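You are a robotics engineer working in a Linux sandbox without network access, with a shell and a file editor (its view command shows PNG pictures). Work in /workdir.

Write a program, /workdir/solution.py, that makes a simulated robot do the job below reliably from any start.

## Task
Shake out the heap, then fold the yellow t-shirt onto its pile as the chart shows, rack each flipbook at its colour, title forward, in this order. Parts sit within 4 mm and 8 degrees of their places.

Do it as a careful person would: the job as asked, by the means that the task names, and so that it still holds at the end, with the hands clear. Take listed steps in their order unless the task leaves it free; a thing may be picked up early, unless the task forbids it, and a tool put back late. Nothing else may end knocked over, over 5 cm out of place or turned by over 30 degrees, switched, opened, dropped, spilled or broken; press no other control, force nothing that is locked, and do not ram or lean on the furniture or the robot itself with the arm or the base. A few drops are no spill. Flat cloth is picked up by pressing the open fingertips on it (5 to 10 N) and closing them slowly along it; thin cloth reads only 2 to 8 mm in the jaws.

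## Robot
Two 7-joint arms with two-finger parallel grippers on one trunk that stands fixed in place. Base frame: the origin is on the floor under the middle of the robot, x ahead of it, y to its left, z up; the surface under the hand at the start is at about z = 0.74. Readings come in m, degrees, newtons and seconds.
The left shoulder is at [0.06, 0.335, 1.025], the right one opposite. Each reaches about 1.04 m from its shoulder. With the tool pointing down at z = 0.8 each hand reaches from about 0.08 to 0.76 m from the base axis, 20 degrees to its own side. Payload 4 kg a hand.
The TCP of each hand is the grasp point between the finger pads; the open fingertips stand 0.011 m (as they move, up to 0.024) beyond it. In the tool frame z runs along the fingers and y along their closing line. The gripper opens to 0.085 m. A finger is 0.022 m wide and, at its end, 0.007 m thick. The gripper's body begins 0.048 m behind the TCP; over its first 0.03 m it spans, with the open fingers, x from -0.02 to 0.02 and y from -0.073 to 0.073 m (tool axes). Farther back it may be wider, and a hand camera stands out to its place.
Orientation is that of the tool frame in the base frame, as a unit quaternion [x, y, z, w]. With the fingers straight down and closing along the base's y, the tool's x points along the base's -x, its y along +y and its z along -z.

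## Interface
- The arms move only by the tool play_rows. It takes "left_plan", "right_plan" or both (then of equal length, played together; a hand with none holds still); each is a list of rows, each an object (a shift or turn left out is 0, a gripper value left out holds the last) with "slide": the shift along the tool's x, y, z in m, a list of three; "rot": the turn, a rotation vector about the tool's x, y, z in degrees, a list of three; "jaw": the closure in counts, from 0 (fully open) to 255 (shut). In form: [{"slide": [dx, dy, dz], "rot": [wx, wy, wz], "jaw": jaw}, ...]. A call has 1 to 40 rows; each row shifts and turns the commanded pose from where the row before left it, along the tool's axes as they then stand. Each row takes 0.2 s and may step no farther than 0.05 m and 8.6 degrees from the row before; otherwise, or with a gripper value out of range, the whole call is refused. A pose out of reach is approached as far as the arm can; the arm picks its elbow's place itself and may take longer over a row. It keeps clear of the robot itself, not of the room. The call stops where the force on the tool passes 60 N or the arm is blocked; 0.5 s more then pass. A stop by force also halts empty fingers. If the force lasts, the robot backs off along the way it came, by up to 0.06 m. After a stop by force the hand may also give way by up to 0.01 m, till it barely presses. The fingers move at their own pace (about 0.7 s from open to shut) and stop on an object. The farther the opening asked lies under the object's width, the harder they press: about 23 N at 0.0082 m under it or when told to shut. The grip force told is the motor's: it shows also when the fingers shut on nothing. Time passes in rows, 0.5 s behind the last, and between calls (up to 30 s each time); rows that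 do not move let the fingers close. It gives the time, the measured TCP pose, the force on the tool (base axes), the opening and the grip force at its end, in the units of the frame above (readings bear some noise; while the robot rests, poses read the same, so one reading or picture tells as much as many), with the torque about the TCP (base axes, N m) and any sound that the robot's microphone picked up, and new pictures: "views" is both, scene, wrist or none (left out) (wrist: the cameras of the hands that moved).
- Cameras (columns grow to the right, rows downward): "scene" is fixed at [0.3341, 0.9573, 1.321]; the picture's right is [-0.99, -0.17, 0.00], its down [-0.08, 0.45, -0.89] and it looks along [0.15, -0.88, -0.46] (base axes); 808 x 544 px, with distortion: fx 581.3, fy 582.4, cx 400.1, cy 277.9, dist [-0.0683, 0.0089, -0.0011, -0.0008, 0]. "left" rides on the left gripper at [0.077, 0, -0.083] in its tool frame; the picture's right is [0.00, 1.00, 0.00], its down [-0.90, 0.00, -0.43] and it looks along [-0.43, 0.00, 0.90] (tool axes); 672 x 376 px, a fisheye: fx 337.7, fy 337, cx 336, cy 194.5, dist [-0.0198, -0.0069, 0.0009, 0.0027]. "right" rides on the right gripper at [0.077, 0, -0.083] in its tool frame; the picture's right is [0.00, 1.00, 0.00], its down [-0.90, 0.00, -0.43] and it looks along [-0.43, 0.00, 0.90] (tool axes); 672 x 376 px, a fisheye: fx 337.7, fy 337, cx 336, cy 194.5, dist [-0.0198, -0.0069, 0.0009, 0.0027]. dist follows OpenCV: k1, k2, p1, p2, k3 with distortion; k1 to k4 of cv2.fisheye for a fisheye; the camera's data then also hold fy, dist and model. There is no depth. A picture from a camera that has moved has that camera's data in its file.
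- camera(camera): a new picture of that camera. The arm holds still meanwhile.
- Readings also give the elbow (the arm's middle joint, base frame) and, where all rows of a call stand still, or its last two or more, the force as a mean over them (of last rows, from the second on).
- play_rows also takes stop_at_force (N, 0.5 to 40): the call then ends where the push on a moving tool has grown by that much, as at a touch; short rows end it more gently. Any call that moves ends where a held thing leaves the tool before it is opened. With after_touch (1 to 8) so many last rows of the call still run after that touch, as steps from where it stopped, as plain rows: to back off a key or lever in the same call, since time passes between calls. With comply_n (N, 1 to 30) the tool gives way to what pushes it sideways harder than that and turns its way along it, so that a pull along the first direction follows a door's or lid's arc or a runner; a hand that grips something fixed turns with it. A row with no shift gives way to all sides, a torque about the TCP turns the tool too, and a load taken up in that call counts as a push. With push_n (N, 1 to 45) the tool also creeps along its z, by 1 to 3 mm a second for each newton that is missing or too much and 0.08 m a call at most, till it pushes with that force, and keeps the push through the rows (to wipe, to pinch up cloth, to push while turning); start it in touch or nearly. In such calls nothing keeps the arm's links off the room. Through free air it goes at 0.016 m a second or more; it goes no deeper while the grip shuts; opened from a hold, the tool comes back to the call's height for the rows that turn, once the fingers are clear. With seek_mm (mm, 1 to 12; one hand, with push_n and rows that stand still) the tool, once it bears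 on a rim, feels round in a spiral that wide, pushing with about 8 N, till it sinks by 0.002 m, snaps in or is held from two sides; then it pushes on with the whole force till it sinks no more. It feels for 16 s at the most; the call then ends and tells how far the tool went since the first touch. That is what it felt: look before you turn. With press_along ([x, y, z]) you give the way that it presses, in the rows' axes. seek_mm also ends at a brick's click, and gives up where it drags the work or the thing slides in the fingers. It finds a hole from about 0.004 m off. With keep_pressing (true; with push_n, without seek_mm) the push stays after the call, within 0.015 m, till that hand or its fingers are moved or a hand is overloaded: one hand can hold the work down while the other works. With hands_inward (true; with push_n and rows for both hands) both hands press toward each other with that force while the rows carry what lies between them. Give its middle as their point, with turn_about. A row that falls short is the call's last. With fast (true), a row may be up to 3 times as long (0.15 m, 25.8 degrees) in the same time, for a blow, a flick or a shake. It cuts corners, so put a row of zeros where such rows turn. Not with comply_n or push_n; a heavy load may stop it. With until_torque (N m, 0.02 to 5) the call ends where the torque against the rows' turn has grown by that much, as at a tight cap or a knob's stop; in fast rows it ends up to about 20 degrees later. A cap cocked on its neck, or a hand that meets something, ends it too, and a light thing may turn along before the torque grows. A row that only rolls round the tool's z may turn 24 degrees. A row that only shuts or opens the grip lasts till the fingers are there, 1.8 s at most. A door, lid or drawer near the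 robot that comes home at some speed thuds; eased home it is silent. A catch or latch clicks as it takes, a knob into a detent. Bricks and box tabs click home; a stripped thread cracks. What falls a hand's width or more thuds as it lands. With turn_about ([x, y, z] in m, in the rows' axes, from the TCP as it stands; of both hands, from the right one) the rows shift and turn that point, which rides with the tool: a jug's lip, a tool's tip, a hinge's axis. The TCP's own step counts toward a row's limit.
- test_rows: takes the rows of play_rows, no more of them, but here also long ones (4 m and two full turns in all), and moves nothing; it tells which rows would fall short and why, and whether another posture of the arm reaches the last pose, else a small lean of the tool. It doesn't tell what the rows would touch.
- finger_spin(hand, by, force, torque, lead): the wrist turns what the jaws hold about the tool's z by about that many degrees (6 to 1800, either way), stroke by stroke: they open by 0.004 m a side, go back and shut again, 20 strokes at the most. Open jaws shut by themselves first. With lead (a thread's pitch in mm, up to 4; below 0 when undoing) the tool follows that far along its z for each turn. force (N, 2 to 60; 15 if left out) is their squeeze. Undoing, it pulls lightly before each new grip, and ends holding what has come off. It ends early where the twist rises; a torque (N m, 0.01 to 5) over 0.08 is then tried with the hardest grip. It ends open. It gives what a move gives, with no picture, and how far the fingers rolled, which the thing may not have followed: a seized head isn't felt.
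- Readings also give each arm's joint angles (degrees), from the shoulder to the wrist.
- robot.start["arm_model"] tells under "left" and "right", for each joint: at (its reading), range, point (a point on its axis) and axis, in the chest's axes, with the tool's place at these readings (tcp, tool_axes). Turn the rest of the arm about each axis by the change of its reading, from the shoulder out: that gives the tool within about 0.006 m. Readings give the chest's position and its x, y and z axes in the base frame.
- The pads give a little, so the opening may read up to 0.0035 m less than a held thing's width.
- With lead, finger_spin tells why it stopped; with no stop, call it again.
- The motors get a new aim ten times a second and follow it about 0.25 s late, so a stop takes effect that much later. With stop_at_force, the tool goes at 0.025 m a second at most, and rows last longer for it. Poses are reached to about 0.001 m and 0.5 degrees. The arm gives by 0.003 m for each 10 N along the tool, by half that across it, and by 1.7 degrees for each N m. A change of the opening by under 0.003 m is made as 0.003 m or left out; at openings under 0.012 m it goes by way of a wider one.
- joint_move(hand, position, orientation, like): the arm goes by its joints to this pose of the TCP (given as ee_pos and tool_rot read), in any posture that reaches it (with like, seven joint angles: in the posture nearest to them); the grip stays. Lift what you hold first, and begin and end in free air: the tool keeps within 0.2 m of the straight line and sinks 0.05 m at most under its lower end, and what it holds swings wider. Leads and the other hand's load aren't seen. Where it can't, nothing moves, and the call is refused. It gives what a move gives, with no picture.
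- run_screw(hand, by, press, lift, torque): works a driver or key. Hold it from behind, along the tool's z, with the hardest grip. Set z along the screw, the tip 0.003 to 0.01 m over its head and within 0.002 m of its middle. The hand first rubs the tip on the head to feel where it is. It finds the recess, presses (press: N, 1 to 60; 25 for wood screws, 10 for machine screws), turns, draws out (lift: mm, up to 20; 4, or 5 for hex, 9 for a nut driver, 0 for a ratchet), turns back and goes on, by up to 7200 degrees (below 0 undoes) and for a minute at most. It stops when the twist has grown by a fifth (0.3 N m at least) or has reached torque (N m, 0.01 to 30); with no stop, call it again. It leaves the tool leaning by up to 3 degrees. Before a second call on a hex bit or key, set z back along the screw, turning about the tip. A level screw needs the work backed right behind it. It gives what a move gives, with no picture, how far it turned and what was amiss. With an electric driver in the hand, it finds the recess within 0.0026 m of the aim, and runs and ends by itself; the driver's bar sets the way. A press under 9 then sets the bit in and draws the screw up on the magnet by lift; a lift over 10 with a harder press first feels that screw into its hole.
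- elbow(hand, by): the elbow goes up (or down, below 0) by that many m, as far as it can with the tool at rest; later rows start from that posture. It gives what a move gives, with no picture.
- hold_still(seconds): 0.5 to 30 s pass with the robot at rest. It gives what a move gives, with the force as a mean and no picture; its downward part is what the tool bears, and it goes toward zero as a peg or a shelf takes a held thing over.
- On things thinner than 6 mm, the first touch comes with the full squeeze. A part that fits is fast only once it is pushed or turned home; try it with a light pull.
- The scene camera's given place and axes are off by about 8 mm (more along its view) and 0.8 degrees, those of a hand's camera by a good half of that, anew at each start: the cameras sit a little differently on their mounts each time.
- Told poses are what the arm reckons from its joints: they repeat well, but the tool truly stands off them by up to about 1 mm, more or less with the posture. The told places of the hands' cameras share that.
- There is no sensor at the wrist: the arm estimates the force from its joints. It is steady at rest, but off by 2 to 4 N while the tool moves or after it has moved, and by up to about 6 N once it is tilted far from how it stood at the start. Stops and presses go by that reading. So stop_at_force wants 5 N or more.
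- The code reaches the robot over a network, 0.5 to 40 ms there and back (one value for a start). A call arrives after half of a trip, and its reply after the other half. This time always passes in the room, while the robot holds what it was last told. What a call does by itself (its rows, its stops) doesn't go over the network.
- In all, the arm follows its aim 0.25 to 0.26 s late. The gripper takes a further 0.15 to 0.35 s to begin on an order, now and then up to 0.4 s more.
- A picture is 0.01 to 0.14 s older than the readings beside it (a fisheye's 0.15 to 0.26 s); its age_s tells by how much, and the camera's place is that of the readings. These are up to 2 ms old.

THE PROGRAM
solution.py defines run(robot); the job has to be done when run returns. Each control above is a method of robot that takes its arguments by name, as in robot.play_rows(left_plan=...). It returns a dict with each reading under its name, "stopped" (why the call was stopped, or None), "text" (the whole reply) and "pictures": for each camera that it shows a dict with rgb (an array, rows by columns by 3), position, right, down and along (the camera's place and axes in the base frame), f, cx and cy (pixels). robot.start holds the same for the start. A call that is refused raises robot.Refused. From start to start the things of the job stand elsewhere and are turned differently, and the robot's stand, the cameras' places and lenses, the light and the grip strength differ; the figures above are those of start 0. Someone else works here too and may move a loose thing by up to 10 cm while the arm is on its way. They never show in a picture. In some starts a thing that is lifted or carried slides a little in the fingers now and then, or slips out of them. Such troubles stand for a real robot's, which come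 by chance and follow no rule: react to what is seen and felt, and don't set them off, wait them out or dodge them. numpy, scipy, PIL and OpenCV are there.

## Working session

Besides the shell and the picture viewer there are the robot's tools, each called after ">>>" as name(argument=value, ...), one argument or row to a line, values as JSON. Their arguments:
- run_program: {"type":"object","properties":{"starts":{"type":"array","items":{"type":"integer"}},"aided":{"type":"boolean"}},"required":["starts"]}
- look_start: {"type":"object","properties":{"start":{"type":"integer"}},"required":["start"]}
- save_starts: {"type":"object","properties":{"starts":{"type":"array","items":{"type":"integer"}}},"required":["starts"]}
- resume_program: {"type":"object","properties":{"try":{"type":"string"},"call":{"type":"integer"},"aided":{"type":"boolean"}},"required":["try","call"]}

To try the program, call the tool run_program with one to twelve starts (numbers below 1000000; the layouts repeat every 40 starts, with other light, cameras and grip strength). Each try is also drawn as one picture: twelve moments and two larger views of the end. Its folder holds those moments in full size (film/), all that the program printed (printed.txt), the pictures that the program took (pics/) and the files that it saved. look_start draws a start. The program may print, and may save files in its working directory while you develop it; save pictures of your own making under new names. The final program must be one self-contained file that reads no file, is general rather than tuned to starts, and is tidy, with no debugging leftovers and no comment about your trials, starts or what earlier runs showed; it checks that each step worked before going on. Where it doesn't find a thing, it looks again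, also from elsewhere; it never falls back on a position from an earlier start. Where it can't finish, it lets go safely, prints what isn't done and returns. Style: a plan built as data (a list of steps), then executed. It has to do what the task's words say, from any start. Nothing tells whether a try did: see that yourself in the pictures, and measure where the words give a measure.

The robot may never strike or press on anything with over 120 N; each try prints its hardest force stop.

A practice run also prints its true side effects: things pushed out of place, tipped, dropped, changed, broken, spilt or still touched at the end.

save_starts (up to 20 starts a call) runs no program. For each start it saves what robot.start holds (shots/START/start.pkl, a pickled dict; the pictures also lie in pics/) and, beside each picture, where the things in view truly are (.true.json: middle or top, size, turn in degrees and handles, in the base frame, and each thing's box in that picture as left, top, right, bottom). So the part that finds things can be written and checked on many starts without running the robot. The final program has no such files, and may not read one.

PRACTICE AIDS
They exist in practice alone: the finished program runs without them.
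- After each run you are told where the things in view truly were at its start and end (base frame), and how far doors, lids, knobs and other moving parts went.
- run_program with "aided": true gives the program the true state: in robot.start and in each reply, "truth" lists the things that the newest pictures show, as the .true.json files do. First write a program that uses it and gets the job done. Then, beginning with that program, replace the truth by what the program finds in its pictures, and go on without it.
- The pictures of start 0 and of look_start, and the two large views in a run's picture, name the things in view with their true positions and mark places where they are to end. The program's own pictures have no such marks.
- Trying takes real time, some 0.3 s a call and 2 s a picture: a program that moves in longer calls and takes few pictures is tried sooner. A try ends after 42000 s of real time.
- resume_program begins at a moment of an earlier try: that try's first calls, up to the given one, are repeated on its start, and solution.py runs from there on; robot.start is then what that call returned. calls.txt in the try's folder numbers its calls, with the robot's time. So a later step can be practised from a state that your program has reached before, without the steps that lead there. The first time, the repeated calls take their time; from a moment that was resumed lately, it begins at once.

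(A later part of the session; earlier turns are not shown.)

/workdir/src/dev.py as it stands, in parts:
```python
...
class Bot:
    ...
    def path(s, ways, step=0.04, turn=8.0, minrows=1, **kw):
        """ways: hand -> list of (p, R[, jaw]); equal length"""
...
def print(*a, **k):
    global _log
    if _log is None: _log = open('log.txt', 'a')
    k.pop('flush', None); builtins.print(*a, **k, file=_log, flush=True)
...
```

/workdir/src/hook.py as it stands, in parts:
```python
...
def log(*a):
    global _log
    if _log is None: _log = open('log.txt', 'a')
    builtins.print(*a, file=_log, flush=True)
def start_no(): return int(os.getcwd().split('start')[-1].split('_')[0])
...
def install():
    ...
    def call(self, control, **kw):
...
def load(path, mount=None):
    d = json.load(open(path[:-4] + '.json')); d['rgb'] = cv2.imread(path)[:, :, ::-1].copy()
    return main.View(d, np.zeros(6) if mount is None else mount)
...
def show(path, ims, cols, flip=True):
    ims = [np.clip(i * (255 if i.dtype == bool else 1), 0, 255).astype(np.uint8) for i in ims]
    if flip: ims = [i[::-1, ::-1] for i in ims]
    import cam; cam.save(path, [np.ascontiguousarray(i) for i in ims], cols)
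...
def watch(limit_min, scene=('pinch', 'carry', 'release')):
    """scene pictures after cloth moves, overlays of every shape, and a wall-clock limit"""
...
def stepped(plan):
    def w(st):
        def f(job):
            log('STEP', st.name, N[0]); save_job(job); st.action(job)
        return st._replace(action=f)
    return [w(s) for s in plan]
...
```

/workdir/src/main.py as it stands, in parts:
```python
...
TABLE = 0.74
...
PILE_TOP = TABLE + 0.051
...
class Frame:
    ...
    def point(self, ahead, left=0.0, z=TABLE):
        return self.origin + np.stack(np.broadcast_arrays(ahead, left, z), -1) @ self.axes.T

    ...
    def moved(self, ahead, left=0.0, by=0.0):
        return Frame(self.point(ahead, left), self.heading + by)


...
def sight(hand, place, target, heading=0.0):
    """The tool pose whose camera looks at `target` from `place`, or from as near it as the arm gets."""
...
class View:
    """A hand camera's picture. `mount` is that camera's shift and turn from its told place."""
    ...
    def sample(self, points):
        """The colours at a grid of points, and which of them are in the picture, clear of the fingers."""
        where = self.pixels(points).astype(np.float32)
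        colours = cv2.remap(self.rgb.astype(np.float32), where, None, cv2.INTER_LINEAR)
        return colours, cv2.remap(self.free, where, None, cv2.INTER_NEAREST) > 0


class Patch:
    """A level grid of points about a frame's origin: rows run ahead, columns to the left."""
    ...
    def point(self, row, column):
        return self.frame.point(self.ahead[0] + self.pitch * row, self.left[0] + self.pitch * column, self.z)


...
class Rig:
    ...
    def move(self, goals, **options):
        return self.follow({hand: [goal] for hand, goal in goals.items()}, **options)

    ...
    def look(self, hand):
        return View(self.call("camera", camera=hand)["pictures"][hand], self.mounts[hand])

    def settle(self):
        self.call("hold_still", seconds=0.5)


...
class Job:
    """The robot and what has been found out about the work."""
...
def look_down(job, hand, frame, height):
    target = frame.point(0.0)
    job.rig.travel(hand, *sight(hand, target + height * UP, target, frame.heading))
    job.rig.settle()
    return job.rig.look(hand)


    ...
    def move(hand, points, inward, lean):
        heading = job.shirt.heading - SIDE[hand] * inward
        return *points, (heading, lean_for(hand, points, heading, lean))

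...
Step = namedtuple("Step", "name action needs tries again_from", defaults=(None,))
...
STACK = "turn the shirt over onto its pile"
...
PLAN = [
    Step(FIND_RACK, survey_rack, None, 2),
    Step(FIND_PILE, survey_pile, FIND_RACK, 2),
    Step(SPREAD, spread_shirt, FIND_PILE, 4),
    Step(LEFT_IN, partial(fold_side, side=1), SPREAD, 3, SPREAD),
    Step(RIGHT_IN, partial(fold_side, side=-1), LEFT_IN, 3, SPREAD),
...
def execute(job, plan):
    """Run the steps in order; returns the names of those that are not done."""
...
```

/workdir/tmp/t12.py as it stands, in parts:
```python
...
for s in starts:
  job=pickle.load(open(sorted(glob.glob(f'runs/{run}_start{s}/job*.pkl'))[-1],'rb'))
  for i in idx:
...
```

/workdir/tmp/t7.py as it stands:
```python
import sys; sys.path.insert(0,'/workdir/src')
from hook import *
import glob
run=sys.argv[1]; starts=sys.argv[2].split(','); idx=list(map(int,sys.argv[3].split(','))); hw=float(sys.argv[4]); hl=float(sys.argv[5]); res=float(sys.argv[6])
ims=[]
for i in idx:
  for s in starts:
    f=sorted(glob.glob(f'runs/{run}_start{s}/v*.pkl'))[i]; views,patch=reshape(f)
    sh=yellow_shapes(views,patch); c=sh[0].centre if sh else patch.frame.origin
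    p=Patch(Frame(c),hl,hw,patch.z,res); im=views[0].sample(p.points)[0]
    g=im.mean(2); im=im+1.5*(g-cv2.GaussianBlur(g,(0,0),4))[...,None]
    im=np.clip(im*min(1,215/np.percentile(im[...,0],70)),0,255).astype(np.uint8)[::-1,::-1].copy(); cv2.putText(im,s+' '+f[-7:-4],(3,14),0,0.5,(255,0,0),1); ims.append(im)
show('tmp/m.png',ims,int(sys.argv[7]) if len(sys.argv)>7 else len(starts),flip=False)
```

```bash
cd /workdir; NEAR=0 python3 tmp/t6.py 4 10 12 5 | cut -c1-200; cat > solution.py <<'E'
import sys; sys.path.insert(0,'/workdir/src')
from hook import *
def stereo(job, tag):
    rig, pile = job.rig, job.pile; vs = []
    t = pile.point(0, 0, PILE_TOP + 0.02)
    rig.call('camera', camera='scene')
    vs.append(dict(look_down(job, 'right', pile.moved(-0.025), 0.4).__dict__))
    for l in (0.07, -0.07):
        rig.move({'right': sight('right', pile.point(-0.025, l, TABLE + 0.4), t, pile.heading)}); rig.settle(); vs.append(dict(rig.look('right').__dict__))
    pickle.dump(vs, open(f'stereo_{tag}.pkl', 'wb'))
def run(robot):
    s = start_no()
    main.NEAR = s not in (4, 10, 12, 5); main.SHAKE = s in (34, 29, 9, 32)
    install(); watch(100); job = Job(robot)
    plan = PLAN[:7] + [Step('sa', partial(stereo, tag='a'), STACK, 1), PLAN[7], Step('sb', partial(stereo, tag='b'), STACK, 1)]
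    try: log('UNDONE', execute(job, stepped(plan)))
    except Exception: log(traceback.format_exc())
E
```

```text
4 ok [0.125, 0.038, 0.025, 0.059, 0.569] [[(-18, 20), (22, 15)], [(22, 20), (-26, 38)]] [('right', 'carry<fold_hem'), ('right', 'release<fold_hem')]
10 ok [0.124, 0.049, 0.025, 0.059, 0.576] [[(-18, 20), (22, 21)], [(22, 20), (-18, 33)]] [('left', 'carry<fold_hem'), ('right', 'carry<fold_hem'), ('left', 'release<fold_hem'), ('right', 'release<fold
12 ok [0.123, 0.065, 0.025, 0.059, 0.576] [[(-18, 20), (22, 23)], [(22, 20), (-18, 16)]] [('left', 'carry<fold_hem'), ('left', 'release<fold_hem'), ('right', 'release<fold_hem')]
5 ok [0.125, 0.026, 0.025, 0.059, 0.576] [[(-18, 20), (22, 35)], [(22, 20), (-18, 35)]] [('left', 'carry<fold_hem'), ('right', 'carry<fold_hem'), ('right', 'release<fold_hem'), ('left', 'release<fold_
```

>>> run_program(
  starts=[34,29,9,32,15,33,26,21,4,10,12,5],
  aided=true,
)

```text
start 34: the program ran to its end; ended at 388 s after 212 calls; force stops 0; side effects: none; picture: runs/025_start34/film.png
truly, at the start (base frame, m): yellow t-shirt middle [0.711, -0.451, 0.774], its own corners (two of the hem, then the upper outer ends) [[0.78, -0.449, 0.742], [0.724, -0.45, 0.741], [0.68, -0.358, 0.741], [0.773, -0.531, 0.745]], the middle of its top edge [0.619, -0.449, 0.742], 21% lying open; pocket flipbook middle [0.365, 0.113, 0.801], turned -90.0 degrees; pocket flipbook middle [0.42, 0.197, 0.801], turned -90.0 degrees; pocket flipbook middle [0.31, 0.113, 0.801], turned -90.0 degrees; pocket flipbook middle [0.42, 0.113, 0.801], turned -90.0 degrees; pocket flipbook middle [0.31, 0.197, 0.801], turned -90.0 degrees; pocket flipbook middle [0.365, 0.197, 0.801], turned -90.0 degrees; sales rack middle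 [0.533, 0.155, 0.781], turned -90.0 degrees; sales rack board middle [0.445, 0.155, 0.75], turned -90.0 degrees; folded yellow t-shirt middle [0.436, -0.595, 0.78], turned -88.0 degrees
truly, at the end (base frame, m): yellow t-shirt middle [0.539, -0.182, 0.749], its own corners (two of the hem, then the upper outer ends) [[0.59, -0.051, 0.767], [0.471, -0.091, 0.764], [0.383, -0.153, 0.741], [0.618, -0.336, 0.768]], the middle of its top edge [0.459, -0.344, 0.743], 64% lying open; pocket flipbook middle [0.365, 0.113, 0.801], turned -90.0 degrees; pocket flipbook middle [0.42, 0.197, 0.801], turned -90.0 degrees; pocket flipbook middle [0.31, 0.113, 0.801], turned -90.0 degrees; pocket flipbook middle [0.42, 0.113, 0.801], turned -90.0 degrees; pocket flipbook middle [0.31, 0.197, 0.801], turned -90.0 degrees; pocket flipbook middle [0.365, 0.197, 0.801], turned -90.0 degrees; sales rack middle [0.533, 0.155, 0.781], turned -90.0 degrees; sales rack board middle [0.445, 0.155, 0.75], turned -90.0 degrees

start 29: the program ran to its end; ended at 393 s after 219 calls; force stops 0; side effects: none; picture: runs/025_start29/film.png
truly, at the start (base frame, m): yellow t-shirt middle [0.775, -0.456, 0.774], its own corners (two of the hem, then the upper outer ends) [[0.844, -0.446, 0.742], [0.788, -0.453, 0.741], [0.733, -0.367, 0.741], [0.846, -0.528, 0.745]], the middle of its top edge [0.684, -0.464, 0.742], 21% lying open; pocket flipbook middle [0.415, 0.163, 0.801], turned -90.0 degrees; pocket flipbook middle [0.47, 0.247, 0.801], turned -90.0 degrees; pocket flipbook middle [0.36, 0.163, 0.801], turned -90.0 degrees; pocket flipbook middle [0.47, 0.163, 0.801], turned -90.0 degrees; pocket flipbook middle [0.36, 0.247, 0.801], turned -90.0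 degrees; pocket flipbook middle [0.415, 0.247, 0.801], turned -90.0 degrees; sales rack board middle [0.495, 0.205, 0.75], turned -90.0 degrees; sales rack middle [0.583, 0.205, 0.781], turned -90.0 degrees; folded yellow t-shirt middle [0.472, -0.521, 0.78], turned -81.0 degrees; folded yellow t-shirt middle [0.483, -0.509, 0.759], turned -83.0 degrees; shirt pile board middle [0.477, -0.515, 0.744], turned -82.0 degrees
truly, at the end (base frame, m): yellow t-shirt middle [0.561, -0.146, 0.75], its own corners (two of the hem, then the upper outer ends) [[0.691, -0.176, 0.755], [0.714, -0.194, 0.748], [0.472, -0.106, 0.775], [0.445, -0.137, 0.755]], the middle of its top edge [0.366, -0.127, 0.742], 47% lying open; pocket flipbook middle [0.415, 0.163, 0.801], turned -90.0 degrees; pocket flipbook middle [0.47, 0.247, 0.801], turned -90.0 degrees; pocket flipbook middle [0.36, 0.163, 0.801], turned -90.0 degrees; pocket flipbook middle [0.47, 0.163, 0.801], turned -90.0 degrees; pocket flipbook middle [0.36, 0.247, 0.801], turned -90.0 degrees; pocket flipbook middle [0.415, 0.247, 0.801], turned -90.0 degrees; sales rack middle [0.583, 0.205, 0.781], turned -90.0 degrees; sales rack board middle [0.495, 0.205, 0.75], turned -90.0 degrees

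start 9: the program ran to its end; ended at 392 s after 212 calls; force stops 0; side effects: none; picture: runs/025_start9/film.png
truly, at the start (base frame, m): yellow t-shirt middle [0.682, -0.485, 0.774], its own corners (two of the hem, then the upper outer ends) [[0.751, -0.494, 0.742], [0.695, -0.486, 0.741], [0.666, -0.389, 0.741], [0.731, -0.574, 0.745]], the middle of its top edge [0.592, -0.468, 0.742], 21% lying open; pocket flipbook middle [0.315, 0.163, 0.801], turned -90.0 degrees; pocket flipbook middle [0.37, 0.247, 0.801], turned -90.0 degrees; pocket flipbook middle [0.26, 0.163, 0.801], turned -90.0 degrees; pocket flipbook middle [0.37, 0.163, 0.801], turned -90.0 degrees; pocket flipbook middle [0.26, 0.247, 0.801], turned -90.0 degrees; pocket flipbook middle [0.315, 0.247, 0.801], turned -90.0 degrees; sales rack middle [0.483, 0.205, 0.781], turned -90.0 degrees; sales rack board middle [0.395, 0.205, 0.75], turned -90.0 degrees
truly, at the end (base frame, m): yellow t-shirt middle [0.527, -0.178, 0.748], its own corners (two of the hem, then the upper outer ends) [[0.598, 0.078, 0.761], [0.398, -0.043, 0.742], [0.413, -0.356, 0.748], [0.39, -0.182, 0.748]], the middle of its top edge [0.585, -0.337, 0.745], 59% lying open; pocket flipbook middle [0.315, 0.163, 0.801], turned -90.0 degrees; pocket flipbook middle [0.37, 0.247, 0.801], turned -90.0 degrees; pocket flipbook middle [0.26, 0.163, 0.801], turned -90.0 degrees; pocket flipbook middle [0.37, 0.163, 0.801], turned -90.0 degrees; pocket flipbook middle [0.26, 0.247, 0.801], turned -90.0 degrees; pocket flipbook middle [0.315, 0.247, 0.801], turned -90.0 degrees; sales rack middle [0.483, 0.205, 0.781], turned -90.0 degrees; sales rack board middle [0.395, 0.205, 0.75], turned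 -90.0 degrees

start 32: the program ran to its end; ended at 413 s after 226 calls; force stops 0; side effects: none; picture: runs/025_start32/film.png
truly, at the start (base frame, m): yellow t-shirt middle [0.763, -0.325, 0.774], its own corners (two of the hem, then the upper outer ends) [[0.832, -0.318, 0.742], [0.776, -0.323, 0.741], [0.726, -0.234, 0.741], [0.83, -0.4, 0.745]], the middle of its top edge [0.671, -0.329, 0.742], 21% lying open; pocket flipbook middle [0.365, 0.313, 0.801], turned -90.0 degrees; pocket flipbook middle [0.42, 0.397, 0.801], turned -90.0 degrees; pocket flipbook middle [0.31, 0.313, 0.801], turned -90.0 degrees; pocket flipbook middle [0.42, 0.313, 0.801], turned -90.0 degrees; pocket flipbook middle [0.31, 0.397, 0.801], turned -90.0 degrees; pocket flipbook middle [0.365, 0.397, 0.801], turned -90.0 degrees; sales rack middle [0.533, 0.355, 0.781], turned -90.0 degrees; sales rack board middle [0.445, 0.355, 0.75], turned -90.0 degrees; folded yellow t-shirt middle [0.44, -0.372, 0.78], turned -76.0 degrees; folded yellow t-shirt middle [0.451, -0.36, 0.759], turned -79.0 degrees; shirt pile board middle [0.444, -0.366, 0.744], turned -78.0 degrees
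truly, at the end (base frame, m): yellow t-shirt middle [0.551, 0.015, 0.748], its own corners (two of the hem, then the upper outer ends) [[0.674, 0.132, 0.758], [0.647, -0.126, 0.753], [0.463, -0.141, 0.741], [0.458, 0.176, 0.741]], the middle of its top edge [0.362, 0.03, 0.743], 72% lying open; pocket flipbook middle [0.365, 0.313, 0.801], turned -90.0 degrees; pocket flipbook middle [0.42, 0.397, 0.801], turned -90.0 degrees; pocket flipbook middle [0.31, 0.313, 0.801], turned -90.0 degrees; pocket flipbook middle [0.42, 0.313, 0.801], turned -90.0 degrees; pocket flipbook middle [0.31, 0.397, 0.801], turned -90.0 degrees; pocket flipbook middle [0.365, 0.397, 0.801], turned -90.0 degrees; sales rack middle [0.533, 0.355, 0.781], turned -90.0 degrees; sales rack board middle [0.445, 0.355, 0.75], turned -90.0 degrees; folded yellow t-shirt middle [0.44, -0.372, 0.78], turned -76.0 degrees; folded yellow t-shirt middle [0.451, -0.36, 0.759], turned -79.0 degrees

start 15: the program ran to its end; ended at 380 s after 223 calls; force stops 0; side effects: none; picture: runs/025_start15/film.png
truly, at the start (base frame, m): yellow t-shirt middle [0.896, -0.317, 0.774], its own corners (two of the hem, then the upper outer ends) [[0.964, -0.328, 0.742], [0.909, -0.318, 0.741], [0.883, -0.22, 0.741], [0.942, -0.407, 0.745]], the middle of its top edge [0.807, -0.297, 0.742], 21% lying open; pocket flipbook middle [0.515, 0.263, 0.801], turned -90.0 degrees; pocket flipbook middle [0.57, 0.347, 0.801], turned -90.0 degrees; pocket flipbook middle [0.46, 0.263, 0.801], turned -90.0 degrees; pocket flipbook middle [0.57, 0.263, 0.801], turned -90.0 degrees; pocket flipbook middle [0.46, 0.347, 0.801], turned -90.0 degrees; pocket flipbook middle [0.515, 0.347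, 0.801], turned -90.0 degrees; sales rack board middle [0.595, 0.305, 0.75], turned -90.0 degrees; sales rack middle [0.683, 0.305, 0.781], turned -90.0 degrees
truly, at the end (base frame, m): yellow t-shirt middle [0.772, -0.078, 0.759], its own corners (two of the hem, then the upper outer ends) [[0.774, 0.134, 0.75], [0.647, 0.041, 0.742], [0.704, -0.121, 0.746], [0.799, -0.037, 0.741]], the middle of its top edge [0.78, -0.254, 0.772], 33% lying open; pocket flipbook middle [0.515, 0.263, 0.801], turned -90.0 degrees; pocket flipbook middle [0.57, 0.347, 0.801], turned -90.0 degrees; pocket flipbook middle [0.46, 0.263, 0.801], turned -90.0 degrees; pocket flipbook middle [0.57, 0.263, 0.801], turned -90.0 degrees; pocket flipbook middle [0.46, 0.347, 0.801], turned -90.0 degrees; pocket flipbook middle [0.515, 0.347, 0.801], turned -90.0 degrees; sales rack middle [0.683, 0.305, 0.781], turned -90.0 degrees; sales rack board middle [0.595, 0.305, 0.75], turned -90.0 degrees

start 33: the program ran to its end; ended at 398 s after 210 calls; force stops 0; side effects: none; picture: runs/025_start33/film.png
truly, at the start (base frame, m): yellow t-shirt middle [0.746, -0.499, 0.774], its own corners (two of the hem, then the upper outer ends) [[0.815, -0.509, 0.742], [0.759, -0.5, 0.741], [0.732, -0.402, 0.741], [0.793, -0.589, 0.745]], the middle of its top edge [0.657, -0.48, 0.742], 21% lying open; pocket flipbook middle [0.365, 0.113, 0.801], turned -90.0 degrees; pocket flipbook middle [0.42, 0.197, 0.801], turned -90.0 degrees; pocket flipbook middle [0.31, 0.113, 0.801], turned -90.0 degrees; pocket flipbook middle [0.42, 0.113, 0.801], turned -90.0 degrees; pocket flipbook middle [0.31, 0.197, 0.801], turned -90.0 degrees; pocket flipbook middle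 [0.365, 0.197, 0.801], turned -90.0 degrees; sales rack middle [0.533, 0.155, 0.781], turned -90.0 degrees; sales rack board middle [0.445, 0.155, 0.75], turned -90.0 degrees; folded yellow t-shirt middle [0.441, -0.522, 0.78], turned -87.0 degrees; folded yellow t-shirt middle [0.452, -0.516, 0.759], turned -89.0 degrees; shirt pile board middle [0.446, -0.517, 0.744], turned -88.0 degrees
truly, at the end (base frame, m): yellow t-shirt middle [0.596, -0.195, 0.756], its own corners (two of the hem, then the upper outer ends) [[0.622, 0.037, 0.744], [0.47, -0.062, 0.742], [0.573, -0.188, 0.782], [0.503, -0.272, 0.746]], the middle of its top edge [0.657, -0.358, 0.758], 42% lying open; pocket flipbook middle [0.365, 0.113, 0.801], turned -90.0 degrees; pocket flipbook middle [0.42, 0.197, 0.801], turned -90.0 degrees; pocket flipbook middle [0.31, 0.113, 0.801], turned -90.0 degrees; pocket flipbook middle [0.42, 0.113, 0.801], turned -90.0 degrees; pocket flipbook middle [0.31, 0.197, 0.801], turned -90.0 degrees; pocket flipbook middle [0.365, 0.197, 0.801], turned -90.0 degrees; sales rack middle [0.533, 0.155, 0.781], turned -90.0 degrees; sales rack board middle [0.445, 0.155, 0.75], turned -90.0 degrees; folded yellow t-shirt middle [0.441, -0.522, 0.78], turned -87.0 degrees; folded yellow t-shirt middle [0.452, -0.516, 0.759], turned -89.0 degrees; shirt pile board middle [0.446, -0.517, 0.744], turned -88.0 degrees

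start 26: the program ran to its end; ended at 399 s after 222 calls; force stops 0; side effects: none; picture: runs/025_start26/film.png
truly, at the start (base frame, m): yellow t-shirt middle [0.872, -0.326, 0.774], its own corners (two of the hem, then the upper outer ends) [[0.938, -0.345, 0.742], [0.885, -0.329, 0.741], [0.871, -0.228, 0.741], [0.906, -0.421, 0.745]], the middle of its top edge [0.786, -0.295, 0.742], 21% lying open; pocket flipbook middle [0.465, 0.313, 0.801], turned -90.0 degrees; pocket flipbook middle [0.52, 0.397, 0.801], turned -90.0 degrees; pocket flipbook middle [0.41, 0.313, 0.801], turned -90.0 degrees; pocket flipbook middle [0.52, 0.313, 0.801], turned -90.0 degrees; pocket flipbook middle [0.41, 0.397, 0.801], turned -90.0 degrees; pocket flipbook middle [0.465, 0.397, 0.801], turned -90.0 degrees; sales rack board middle [0.545, 0.355, 0.75], turned -90.0 degrees; folded yellow t-shirt middle [0.558, -0.382, 0.78], turned -87.0 degrees; sales rack middle [0.633, 0.355, 0.781], turned -90.0 degrees; folded yellow t-shirt middle [0.569, -0.376, 0.759], turned -89.0 degrees; shirt pile board middle [0.563, -0.377, 0.744], turned -88.0 degrees
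truly, at the end (base frame, m): yellow t-shirt middle [0.636, -0.004, 0.746], its own corners (two of the hem, then the upper outer ends) [[0.775, 0.133, 0.754], [0.768, -0.139, 0.761], [0.556, -0.149, 0.741], [0.619, 0.128, 0.741]], the middle of its top edge [0.435, 0.011, 0.742], 78% lying open; pocket flipbook middle [0.465, 0.313, 0.801], turned -90.0 degrees; pocket flipbook middle [0.52, 0.397, 0.801], turned -90.0 degrees; pocket flipbook middle [0.41, 0.313, 0.801], turned -90.0 degrees; pocket flipbook middle [0.52, 0.313, 0.801], turned -90.0 degrees; pocket flipbook middle [0.41, 0.397, 0.801], turned -90.0 degrees; pocket flipbook middle [0.465, 0.397, 0.801], turned -90.0 degrees; sales rack middle [0.633, 0.355, 0.781], turned -90.0 degrees; sales rack board middle [0.545, 0.355, 0.75], turned -90.0 degrees; folded yellow t-shirt middle [0.558, -0.382, 0.78], turned -87.0 degrees

start 21: the program ran to its end; ended at 421 s after 229 calls; force stops 0; side effects: none; picture: runs/025_start21/film.png
truly, at the start (base frame, m): yellow t-shirt middle [0.714, -0.437, 0.774], its own corners (two of the hem, then the upper outer ends) [[0.78, -0.416, 0.742], [0.726, -0.432, 0.741], [0.659, -0.355, 0.741], [0.795, -0.497, 0.745]], the middle of its top edge [0.625, -0.459, 0.742], 21% lying open; pocket flipbook middle [0.315, 0.163, 0.801], turned -90.0 degrees; pocket flipbook middle [0.37, 0.247, 0.801], turned -90.0 degrees; pocket flipbook middle [0.26, 0.163, 0.801], turned -90.0 degrees; pocket flipbook middle [0.37, 0.163, 0.801], turned -90.0 degrees; pocket flipbook middle [0.26, 0.247, 0.801], turned -90.0 degrees; pocket flipbook middle [0.315, 0.247, 0.801], turned -90.0 degrees; sales rack middle [0.483, 0.205, 0.781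], turned -90.0 degrees; sales rack board middle [0.395, 0.205, 0.75], turned -90.0 degrees; folded yellow t-shirt middle [0.37, -0.462, 0.78], turned -89.0 degrees; folded yellow t-shirt middle [0.38, -0.458, 0.759], turned -92.0 degrees; shirt pile board middle [0.375, -0.457, 0.744], turned -90.0 degrees
truly, at the end (base frame, m): yellow t-shirt middle [0.546, -0.138, 0.755], its own corners (two of the hem, then the upper outer ends) [[0.426, 0.01, 0.745], [0.597, 0.039, 0.744], [0.43, -0.207, 0.741], [0.504, -0.146, 0.772]], the middle of its top edge [0.662, -0.29, 0.743], 42% lying open; pocket flipbook middle [0.315, 0.163, 0.801], turned -90.0 degrees; pocket flipbook middle [0.37, 0.247, 0.801], turned -90.0 degrees; pocket flipbook middle [0.26, 0.163, 0.801], turned -90.0 degrees; pocket flipbook middle [0.37, 0.163, 0.801], turned -90.0 degrees; pocket flipbook middle [0.26, 0.247, 0.801], turned -90.0 degrees; pocket flipbook middle [0.315, 0.247, 0.801], turned -90.0 degrees; sales rack middle [0.483, 0.205, 0.781], turned -90.0 degrees; sales rack board middle [0.395, 0.205, 0.75], turned -90.0 degrees; folded yellow t-shirt middle [0.37, -0.462, 0.78], turned -89.0 degrees; folded yellow t-shirt middle [0.38, -0.458, 0.759], turned -92.0 degrees; shirt pile board middle [0.375, -0.457, 0.744], turned -90.0 degrees

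start 4: the program ran to its end; ended at 358 s after 197 calls; force stops 0; side effects: none; picture: runs/025_start4/film.png
truly, at the start (base frame, m): yellow t-shirt middle [0.753, -0.478, 0.774], its own corners (two of the hem, then the upper outer ends) [[0.823, -0.478, 0.742], [0.767, -0.477, 0.741], [0.724, -0.385, 0.741], [0.814, -0.56, 0.745]], the middle of its top edge [0.662, -0.474, 0.742], 21% lying open; pocket flipbook middle [0.365, 0.163, 0.801], turned -90.0 degrees; pocket flipbook middle [0.42, 0.247, 0.801], turned -90.0 degrees; pocket flipbook middle [0.31, 0.163, 0.801], turned -90.0 degrees; pocket flipbook middle [0.42, 0.163, 0.801], turned -90.0 degrees; pocket flipbook middle [0.31, 0.247, 0.801], turned -90.0 degrees; pocket flipbook middle [0.365, 0.247, 0.801], turned -90.0 degrees; sales rack middle [0.533, 0.205, 0.781], turned -90.0 degrees; sales rack board middle [0.445, 0.205, 0.75], turned -90.0 degrees
truly, at the end (base frame, m): yellow t-shirt middle [0.419, -0.512, 0.806], its own corners (two of the hem, then the upper outer ends) [[0.492, -0.469, 0.805], [0.494, -0.54, 0.795], [0.471, -0.558, 0.809], [0.455, -0.493, 0.803]], the middle of its top edge [0.532, -0.53, 0.792], 28% lying open; pocket flipbook middle [0.365, 0.163, 0.801], turned -90.0 degrees; pocket flipbook middle [0.42, 0.247, 0.801], turned -90.0 degrees; pocket flipbook middle [0.31, 0.163, 0.801], turned -90.0 degrees; pocket flipbook middle [0.42, 0.163, 0.801], turned -90.0 degrees; pocket flipbook middle [0.31, 0.247, 0.801], turned -90.0 degrees; pocket flipbook middle [0.365, 0.247, 0.801], turned -90.0 degrees; folded yellow t-shirt middle [0.423, -0.514, 0.78], turned -90.0 degrees; folded yellow t-shirt middle [0.433, -0.511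, 0.759], turned -93.0 degrees; shirt pile board middle [0.428, -0.51, 0.744], turned -91.0 degrees; sales rack middle [0.533, 0.205, 0.781], turned -90.0 degrees; sales rack board middle [0.445, 0.205, 0.75], turned -90.0 degrees

start 10: the program ran to its end; ended at 367 s after 197 calls; force stops 0; side effects: none; picture: runs/025_start10/film.png
truly, at the start (base frame, m): yellow t-shirt middle [0.786, -0.368, 0.774], its own corners (two of the hem, then the upper outer ends) [[0.854, -0.355, 0.742], [0.799, -0.364, 0.741], [0.741, -0.28, 0.741], [0.86, -0.437, 0.745]], the middle of its top edge [0.695, -0.379, 0.742], 21% lying open; pocket flipbook middle [0.415, 0.263, 0.801], turned -90.0 degrees; pocket flipbook middle [0.47, 0.347, 0.801], turned -90.0 degrees; pocket flipbook middle [0.36, 0.263, 0.801], turned -90.0 degrees; pocket flipbook middle [0.47, 0.263, 0.801], turned -90.0 degrees; pocket flipbook middle [0.36, 0.347, 0.801], turned -90.0 degrees; pocket flipbook middle [0.415, 0.347, 0.801], turned -90.0 degrees; sales rack board middle [0.495, 0.305, 0.75], turned -90.0 degrees; sales rack middle [0.583, 0.305, 0.781], turned -90.0 degrees; folded yellow t-shirt middle [0.497, -0.461, 0.78], turned -86.0 degrees; folded yellow t-shirt middle [0.51, -0.454, 0.759], turned -88.0 degrees; shirt pile board middle [0.502, -0.456, 0.744], turned -87.0 degrees
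truly, at the end (base frame, m): yellow t-shirt middle [0.486, -0.458, 0.807], its own corners (two of the hem, then the upper outer ends) [[0.561, -0.428, 0.81], [0.574, -0.488, 0.795], [0.516, -0.48, 0.807], [0.525, -0.391, 0.815]], the middle of its top edge [0.597, -0.455, 0.792], 26% lying open; pocket flipbook middle [0.415, 0.263, 0.801], turned -90.0 degrees; pocket flipbook middle [0.47, 0.347, 0.801], turned -90.0 degrees; pocket flipbook middle [0.36, 0.263, 0.801], turned -90.0 degrees; pocket flipbook middle [0.47, 0.263, 0.801], turned -90.0 degrees; pocket flipbook middle [0.36, 0.347, 0.801], turned -90.0 degrees; pocket flipbook middle [0.415, 0.347, 0.801], turned -90.0 degrees; folded yellow t-shirt middle [0.497, -0.461, 0.78], turned -86.0 degrees; folded yellow t-shirt middle [0.51, -0.454, 0.759], turned -88.0 degrees; shirt pile board middle [0.502, -0.456, 0.744], turned -87.0 degrees; sales rack middle [0.583, 0.305, 0.781], turned -90.0 degrees; sales rack board middle [0.495, 0.305, 0.75], turned -90.0 degrees

start 12: the program ran to its end; ended at 376 s after 197 calls; force stops 0; side effects: none; picture: runs/025_start12/film.png
truly, at the start (base frame, m): yellow t-shirt middle [0.775, -0.267, 0.774], its own corners (two of the hem, then the upper outer ends) [[0.844, -0.264, 0.742], [0.788, -0.265, 0.741], [0.743, -0.174, 0.741], [0.837, -0.346, 0.745]], the middle of its top edge [0.683, -0.265, 0.742], 21% lying open; pocket flipbook middle [0.365, 0.313, 0.801], turned -90.0 degrees; pocket flipbook middle [0.42, 0.397, 0.801], turned -90.0 degrees; pocket flipbook middle [0.31, 0.313, 0.801], turned -90.0 degrees; pocket flipbook middle [0.42, 0.313, 0.801], turned -90.0 degrees; pocket flipbook middle [0.31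, 0.397, 0.801], turned -90.0 degrees; pocket flipbook middle [0.365, 0.397, 0.801], turned -90.0 degrees; folded yellow t-shirt middle [0.412, -0.326, 0.78], turned -84.0 degrees; sales rack board middle [0.445, 0.355, 0.75], turned -90.0 degrees; folded yellow t-shirt middle [0.423, -0.318, 0.759], turned -86.0 degrees; sales rack middle [0.533, 0.355, 0.781], turned -90.0 degrees; shirt pile board middle [0.416, -0.321, 0.744], turned -85.0 degrees
truly, at the end (base frame, m): yellow t-shirt middle [0.397, -0.325, 0.806], its own corners (two of the hem, then the upper outer ends) [[0.49, -0.289, 0.796], [0.459, -0.346, 0.801], [0.45, -0.366, 0.801], [0.433, -0.296, 0.807]], the middle of its top edge [0.504, -0.284, 0.792], 26% lying open; pocket flipbook middle [0.365, 0.313, 0.801], turned -90.0 degrees; pocket flipbook middle [0.42, 0.397, 0.801], turned -90.0 degrees; pocket flipbook middle [0.31, 0.313, 0.801], turned -90.0 degrees; pocket flipbook middle [0.42, 0.313, 0.801], turned -90.0 degrees; pocket flipbook middle [0.31, 0.397, 0.801], turned -90.0 degrees; pocket flipbook middle [0.365, 0.397, 0.801], turned -90.0 degrees; folded yellow t-shirt middle [0.411, -0.326, 0.78], turned -84.0 degrees; folded yellow t-shirt middle [0.423, -0.318, 0.759], turned -86.0 degrees; shirt pile board middle [0.416, -0.321, 0.744], turned -85.0 degrees; sales rack middle [0.533, 0.355, 0.781], turned -90.0 degrees; sales rack board middle [0.445, 0.355, 0.75], turned -90.0 degrees

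start 5: the program ran to its end; ended at 421 s after 241 calls; force stops 0; side effects: none; picture: runs/025_start5/film.png
truly, at the start (base frame, m): yellow t-shirt middle [0.844, -0.342, 0.774], its own corners (two of the hem, then the upper outer ends) [[0.912, -0.333, 0.742], [0.857, -0.34, 0.741], [0.804, -0.253, 0.741], [0.914, -0.415, 0.745]], the middle of its top edge [0.753, -0.349, 0.742], 21% lying open; pocket flipbook middle [0.465, 0.313, 0.801], turned -90.0 degrees; pocket flipbook middle [0.52, 0.397, 0.801], turned -90.0 degrees; pocket flipbook middle [0.41, 0.313, 0.801], turned -90.0 degrees; pocket flipbook middle [0.52, 0.313, 0.801], turned -90.0 degrees; pocket flipbook middle [0.41, 0.397, 0.801], turned -90.0 degrees; pocket flipbook middle [0.465, 0.397, 0.801], turned -90.0 degrees; sales rack board middle [0.545, 0.355, 0.75], turned -90.0 degrees; folded yellow t-shirt middle [0.524, -0.386, 0.78], turned -87.0 degrees; folded yellow t-shirt middle [0.536, -0.381, 0.759], turned -89.0 degrees; shirt pile board middle [0.529, -0.382, 0.744], turned -88.0 degrees; sales rack middle [0.633, 0.355, 0.781], turned -90.0 degrees
truly, at the end (base frame, m): yellow t-shirt middle [0.575, -0.027, 0.749], its own corners (two of the hem, then the upper outer ends) [[0.553, -0.157, 0.741], [0.53, -0.159, 0.754], [0.473, 0.179, 0.759], [0.761, -0.102, 0.741]], the middle of its top edge [0.669, 0.129, 0.742], 66% lying open; pocket flipbook middle [0.465, 0.313, 0.801], turned -90.0 degrees; pocket flipbook middle [0.52, 0.397, 0.801], turned -90.0 degrees; pocket flipbook middle [0.41, 0.313, 0.801], turned -90.0 degrees; pocket flipbook middle [0.52, 0.313, 0.801], turned -90.0 degrees; pocket flipbook middle [0.41, 0.397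, 0.801], turned -90.0 degrees; pocket flipbook middle [0.465, 0.397, 0.801], turned -90.0 degrees; sales rack middle [0.633, 0.355, 0.781], turned -90.0 degrees; sales rack board middle [0.545, 0.355, 0.75], turned -90.0 degrees; folded yellow t-shirt middle [0.524, -0.386, 0.78], turned -87.0 degrees
```

```bash
cd /workdir; for s in 34 29 9 32 15 33 26 21 4 10 12 5; do echo == $s; grep -hE "^(edges|packet|stacked|hem miss|flat\?|Trouble)" runs/025_start$s/log.txt | head -12 | sed -E 's/([0-9]\.[0-9]{3})[0-9]+/\1/g' | cut -c1-110 | tr '\n' ';'; echo; done;  python3 tmp/t7.py 025 34,29,9,32,15,33,26,21,4,10,12,5 5,6 0.3 0.28 0.002 6; cp tmp/m.png tmp/m2.png
```

```text
== 34
hem miss 0.034 45.704;hem miss 0.004 183.704;hem miss 0.005 -0.295;flat? 0.398 [0.028 0.029] [0.238 0.241] [0.155 0.152 0.147 0.145] [ 0.328  -0.226  0.    ] 3.170;hem miss 0.004 -0.295;flat? 0.400 [0.028 0.026] [0.192 0.188] [0.154 0.154 0.153 0.148] [ 0.337  -0.223  0.    ] 2.730;hem miss 0.019 189.704;hem miss 0.030 183.704;hem miss 0.012 -2.295;flat? 0.352 [0.012 0.052] [0.17  0.168] [0.157 0.163 0.172 0.16 ] [ 0.341 -0.200  0.    ] -0.660;
== 29
hem miss 0.034 49.818;hem miss 0.016 193.818;hem miss 0.017 191.818;hem miss 0.019 187.818;hem miss 0.005 169.818;hem miss 0.005 -4.181;flat? 0.417 [0.034 0.024] [0.214 0.246] [0.159 0.16  0.155 0.157] [ 0.350 -0.121  0.    ] -7.072;edges 1 0.192 0.091 [0.103 0.094 0.087 0.076 0.059];edges -1 0.22 0.088 [0.091 0.089 0.085 0.075 0.064];
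== 9
hem miss 0.034 37.888;hem miss 0.016 189.888;hem miss 0.018 187.888;hem miss 0.018 185.888;hem miss 0.008 165.888;hem miss 0.009 193.888;hem miss 0.027 129.888;
== 32
hem miss 0.034 49.813;hem miss 0.006 185.813;hem miss 0.005 -4.186;flat? 0.394 [0.053 0.029] [0.215 0.176] [0.141 0.139 0.142 0.149] [ 0.336 -0.006  0.    ] -2.806;hem miss 0.004 1.813;flat? 0.405 [0.033 0.031] [0.222 0.171] [0.145 0.146 0.146 0.146] [ 0.339 -0.046  0.    ] 7.872;hem miss 0.024 161.813;hem miss 0.010 163.813;hem miss 0.005 -4.186;flat? 0.370 [0.044 0.039] [0.207 0.158] [0.145 0.146 0.145 0.149] [ 0.376 -0.056  0.    ] 7.741;hem miss 0.006 -4.186;flat? 0.369 [0.047 0.029] [0.18  0.197] [0.152 0.149 0.143 0.147] [0.355 0.036 0.    ] -5.764;
== 15
hem miss 0.034 31.851;hem miss 0.005 181.851;hem miss 0.013 153.851;hem miss 0.023 185.851;hem miss 0.027 129.851;hem miss 0.028 19.851;hem miss 0.037 15.851;
== 33
hem miss 0.034 33.911;hem miss 0.007 179.911;hem miss 0.009 1.911;flat? 0.373 [0.025 0.045] [0.165 0.186] [0.144 0.141 0.144 0.145] [ 0.361 -0.215  0.    ] 5.043;hem miss 0.010 -2.088;flat? 0.389 [0.021 0.027] [0.164 0.196] [0.148 0.146 0.142 0.144] [ 0.323 -0.186  0.    ] -0.143;hem miss 0.018 129.911;hem miss 0.025 -20.088;hem miss 0.026 129.911;
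== 26
hem miss 0.035 25.801;hem miss 0.004 179.801;hem miss 0.004 1.801;flat? 0.398 [0.038 0.038] [0.223 0.188] [0.15  0.152 0.154 0.155] [ 0.439 -0.048  0.    ] 5.237;hem miss 0.004 -0.198;flat? 0.394 [0.026 0.025] [0.184 0.205] [0.16  0.16  0.157 0.156] [ 0.445 -0.019  0.    ] 2.622;hem miss 0.025 167.801;hem miss 0.003 167.801;hem miss 0.005 -2.198;flat? 0.390 [0.044 0.028] [0.179 0.195] [0.153 0.153 0.146 0.148] [0.433 0.000 0.    ] -0.449;hem miss 0.004 -4.198;flat? 0.396 [0.045 0.027] [0.162 0.179] [0.154 0.155 0.149 0.15 ] [0.430 0.008 0.    ] -2.876;
== 21
hem miss 0.036 49.930;hem miss 0.007 177.930;hem miss 0.005 -2.069;flat? 0.378 [0.064 0.029] [0.17  0.222] [0.145 0.147 0.155 0.144] [ 0.319 -0.049  0.    ] -11.347;hem miss 0.007 -4.069;flat? 0.383 [0.032 0.028] [0.146 0.228] [0.148 0.147 0.149 0.142] [ 0.315 -0.043  0.    ] -13.462;hem miss 0.020 129.930;hem miss 0.031 13.930;hem miss 0.015 191.930;hem miss 0.022 187.930;
== 4
hem miss 0.034 41.967;hem miss 0.007 -4.032;flat? 0.300 [-0.007  0.001] [0.16 0.16] [0.161 0.161 0.    0.   ] [ 0.382 -0.163   0.    ] -3.086;hem miss 0.005 -0.032;flat? 0.439 [0.024 0.026] [0.202 0.214] [0.161 0.159 0.16  0.16 ] [ 0.288 -0.152  0.    ] -0.511;edges 1 0.188 0.091 [0.089 0.085 0.082 0.067 0.048];edges -1 0.202 0.097 [0.093 0.095 0.09  0.081 0.068];packet [ 0.411 -0.163  0.    ] -2.011 0.217 0.168 0.920;stacked [-0.111 -0.105] [0.122 0.096];
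== 10
hem miss 0.034 49.864;hem miss 0.007 -2.135;flat? 0.298 [-0.01   0.002] [0.16 0.16] [0.161 0.162 0.    0.   ] [ 0.436 -0.066  0.    ] -2.152;hem miss 0.005 -2.135;flat? 0.436 [0.029 0.023] [0.184 0.21 ] [0.161 0.162 0.162 0.161] [ 0.341 -0.038  0.    ] -2.357;edges 1 0.173 0.091 [0.081 0.083 0.08  0.07  0.054];edges -1 0.202 0.1 [0.106 0.102 0.09  0.08  0.062];packet [ 0.46  -0.057  0.   ] -0.357 0.213 0.180 0.895;stacked [-0.116 -0.093] [0.114 0.09 ];
== 12
hem miss 0.034 43.837;hem miss 0.007 -2.162;flat? 0.299 [-0.01   0.006] [0.161 0.161] [0.162 0.162 0.    0.   ] [0.372 0.008  0.    ] -1.902;hem miss 0.003 -0.162;flat? 0.438 [0.022 0.027] [0.207 0.194] [0.159 0.156 0.156 0.156] [0.285 0.     0.    ] 2.113;edges 1 0.187 0.091 [0.084 0.083 0.084 0.071 0.051];edges -1 0.176 0.098 [0.093 0.093 0.076 0.065 0.051];packet [ 0.407 -0.001  0.    ] 0.113 0.204 0.171 0.940;stacked [-0.113 -0.088] [0.111 0.099];
== 5
hem miss 0.034 49.815;hem miss 0.006 -2.184;flat? 0.292 [-0.01 -0.  ] [0.158 0.158] [0.157 0.159 0.    0.   ] [ 0.478 -0.018  0.    ] -4.021;hem miss 0.007 -0.184;flat? 0.425 [0.033 0.023] [0.152 0.19 ] [0.15  0.152 0.148 0.147] [0.413 0.029 0.    ] -7.497;edges 1 0.137 0.091 [0.122 0.142 0.09  0.061 0.042];Trouble at 'fold the left side in': the sleeve did not fold in;hem miss 0.012 185.815;hem miss 0.016 -6.184;hem miss 0.018 49.815;hem miss 0.017 17.815;hem miss 0.015 17.815;
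```

View /workdir/tmp/m2.png

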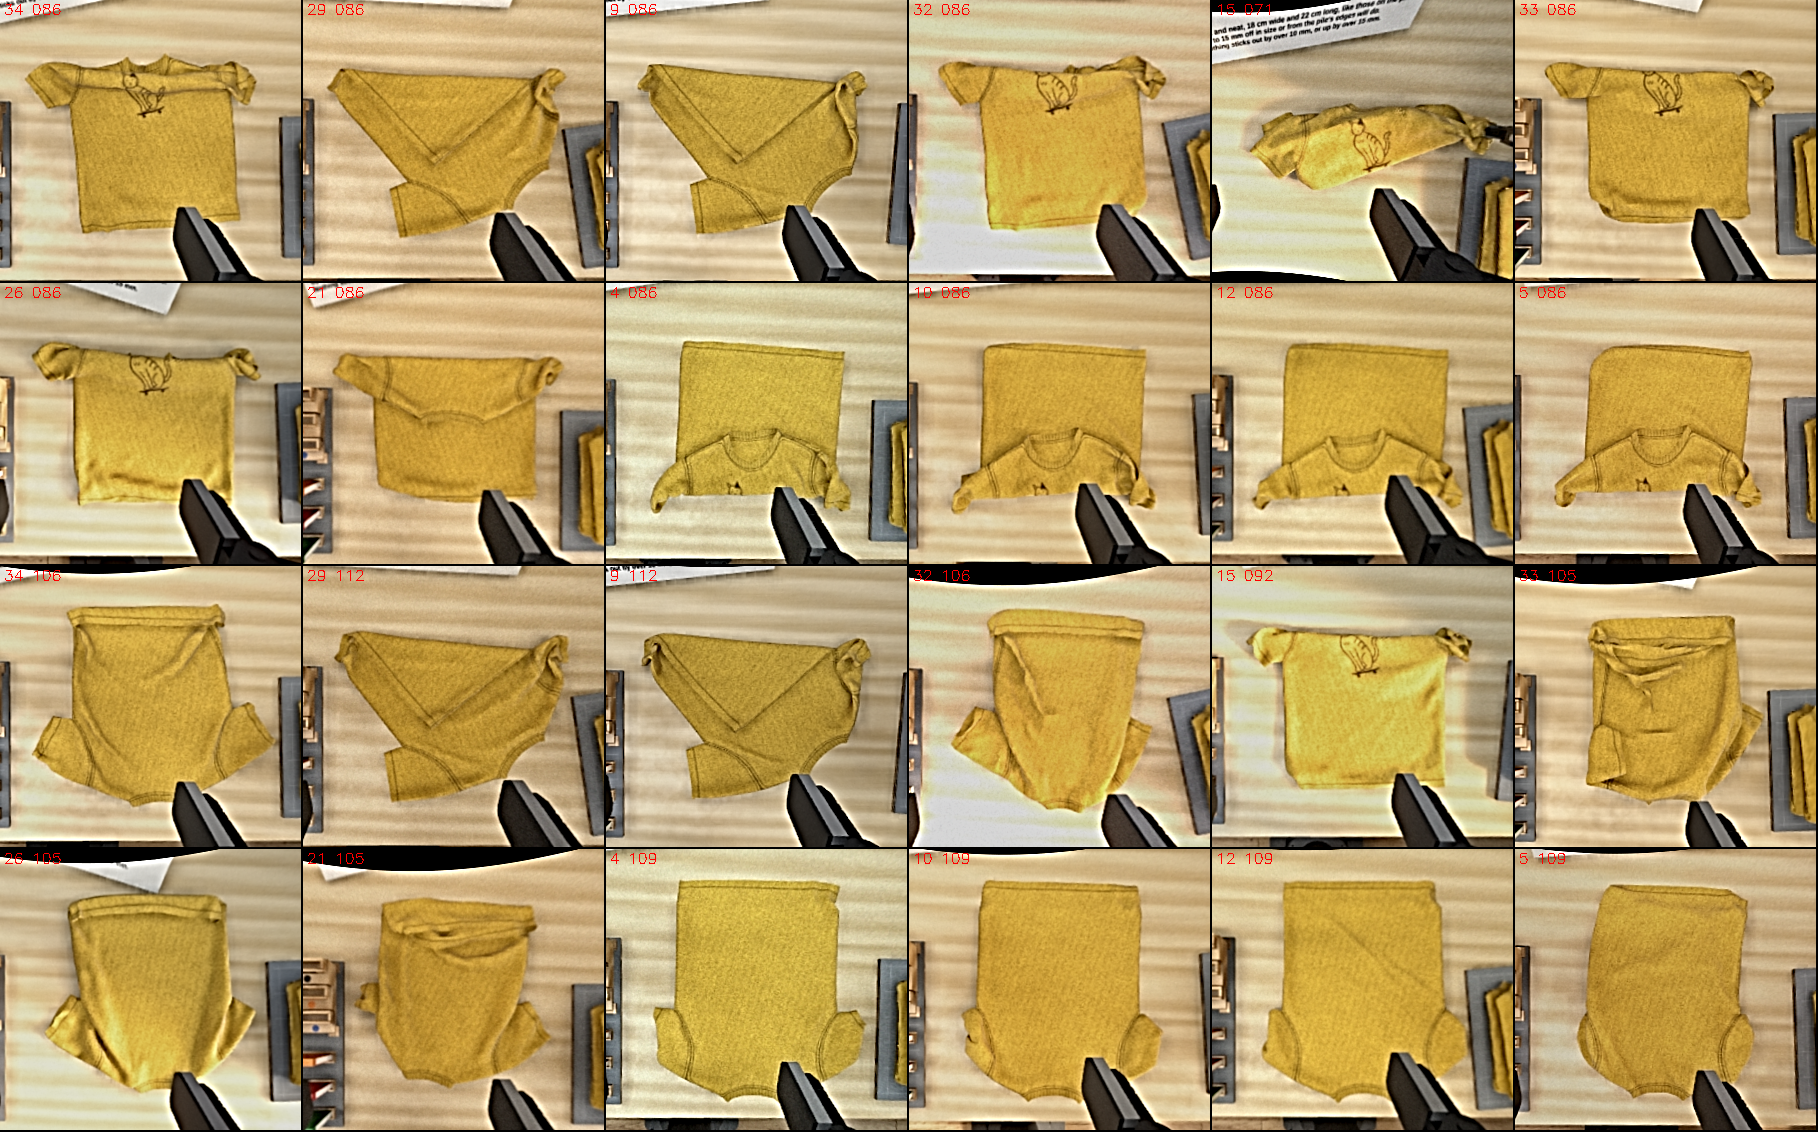

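```bash
cd /workdir; cat > tmp/t11.py <<'E'
import sys; sys.path.insert(0,'/workdir/src')
from hook import *
import glob,re
def mk(d):
    v=main.View.__new__(main.View); v.__dict__.update(d); return v
def heights(views,frame,zs,ha=0.15,hl=0.125,pitch=0.001):
    C=[]
    for z in zs:
        p=Patch(frame,ha,hl,z,pitch); G=[]
        for v in views:
            c,seen=v.sample(p.points); g=c[...,:2].mean(2); g=cv2.GaussianBlur(g,(0,0),0.7)-cv2.GaussianBlur(g,(0,0),3); G.append(g/np.sqrt(cv2.GaussianBlur(g*g,(0,0),4)+0.5)*seen)
        C.append(sum(cv2.GaussianBlur(a*b,(0,0),4) for a,b in itertools.combinations(G,2)))
    C=np.array(C); return zs[C.argmax(0)],C.max(0)
if __name__=='__main__':
  ims=[]
  for s in sys.argv[2].split(','):
   for tag in sys.argv[3]:
    d=f'runs/{sys.argv[1]}_start{s}'; job=pickle.load(open(sorted(glob.glob(d+'/job*.pkl'))[-1],'rb'))
    if not os.path.exists(d+f'/stereo_{tag}.pkl'): continue
    views=[mk(x) for x in pickle.load(open(d+f'/stereo_{tag}.pkl','rb'))]
    H,c=heights(views,job['pile'],np.arange(0.735,0.86,0.001))
    im=cv2.applyColorMap(np.clip((H-PILE_TOP+0.01)/0.06*255,0,255).astype(np.uint8),cv2.COLORMAP_TURBO)[:,:,::-1].copy()
    ph=np.clip(views[0].sample(Patch(job['pile'],0.15,0.125,PILE_TOP+0.01,0.001).points)[0],0,255).astype(np.uint8)
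    core=H[150-85:150+75,125-65:125+65]-PILE_TOP
    print(s,tag,np.round(1000*np.percentile(core,[2,10,50,90,98])), 'profile',np.round(1000*(np.median(H[:,95:155],1)[40:260:10]-PILE_TOP)).astype(int).tolist())
    for i in ([ph] if tag==sys.argv[3][-1] else [])+[im]:
        cv2.rectangle(i,(125-91,150-110),(125+91,150+110),(255,255,255),1)
        i=i[::-1,::-1].copy(); cv2.putText(i,s+tag,(3,14),0,0.5,(255,255,255),1); ims.append(i)
  show('tmp/m.png',ims,int(sys.argv[4]),flip=False)
E
python3 tmp/t11.py 025 4,10,12 ab 6; cp tmp/m.png tmp/m1.png; for s in 4 10 12; do grep -A200 "STEP turn the" runs/025_start$s/log.txt | grep -oE "top_z': [0-9.]+|STEP.*" | uniq | tr '\n' ' '; echo; done; python3 tmp/t8.py 025 4,10,12 "fold_over_release:1,fold_hem_release:0,stack_shirt_carry:0,stack_shirt_release:0" 0.2 380 6; cp tmp/m.png tmp/m2.png
```

```text
4 a [20. 23. 33. 40. 42.] profile [22, 64, 24, 23, 22, 30, 36, 38, 37, 37, 37, 37, 39, 40, 39, 37, 35, 30, 24, 17, 3, 67]
4 b [20. 23. 29. 35. 37.] profile [25, 66, 24, 24, 22, 26, 27, 28, 30, 33, 34, 34, 35, 35, 36, 35, 33, 29, 24, 18, 5, 67]
10 a [22. 26. 34. 39. 41.] profile [39, 66, 27, 26, 29, 31, 31, 33, 34, 35, 37, 37, 38, 39, 41, 41, 38, 30, 22, 15, 9, 13]
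10 b [22. 25. 31. 37. 39.] profile [43, 25, 25, 25, 27, 28, 29, 30, 31, 32, 33, 33, 34, 35, 38, 39, 37, 28, 24, 11, 7, 60]
12 a [18. 24. 32. 38. 39.] profile [29, 64, 31, 30, 27, 29, 38, 38, 37, 38, 37, 38, 38, 38, 36, 34, 31, 27, 23, 20, 16, 68]
12 b [19. 23. 30. 35. 35.] profile [31, 67, 29, 30, 26, 29, 33, 34, 34, 35, 35, 35, 35, 35, 34, 33, 31, 27, 24, 21, 17, 68]
STEP turn the shirt over onto its pile 156 top_z': 0.789 top_z': 0.785 top_z': 1.047 top_z': 0.833 STEP sa 175 top_z': 0.833 STEP pat the shirt flat 185 STEP sb 187 top_z': 0.828 
STEP turn the shirt over onto its pile 156 top_z': 0.792 top_z': 0.786 top_z': 1.051 top_z': 0.832 STEP sa 175 top_z': 0.832 STEP pat the shirt flat 185 STEP sb 187 top_z': 0.83 
STEP turn the shirt over onto its pile 156 top_z': 0.789 top_z': 0.786 top_z': 1.037 top_z': 0.831 STEP sa 175 top_z': 0.831 STEP pat the shirt flat 185 STEP sb 187 top_z': 0.826 
```

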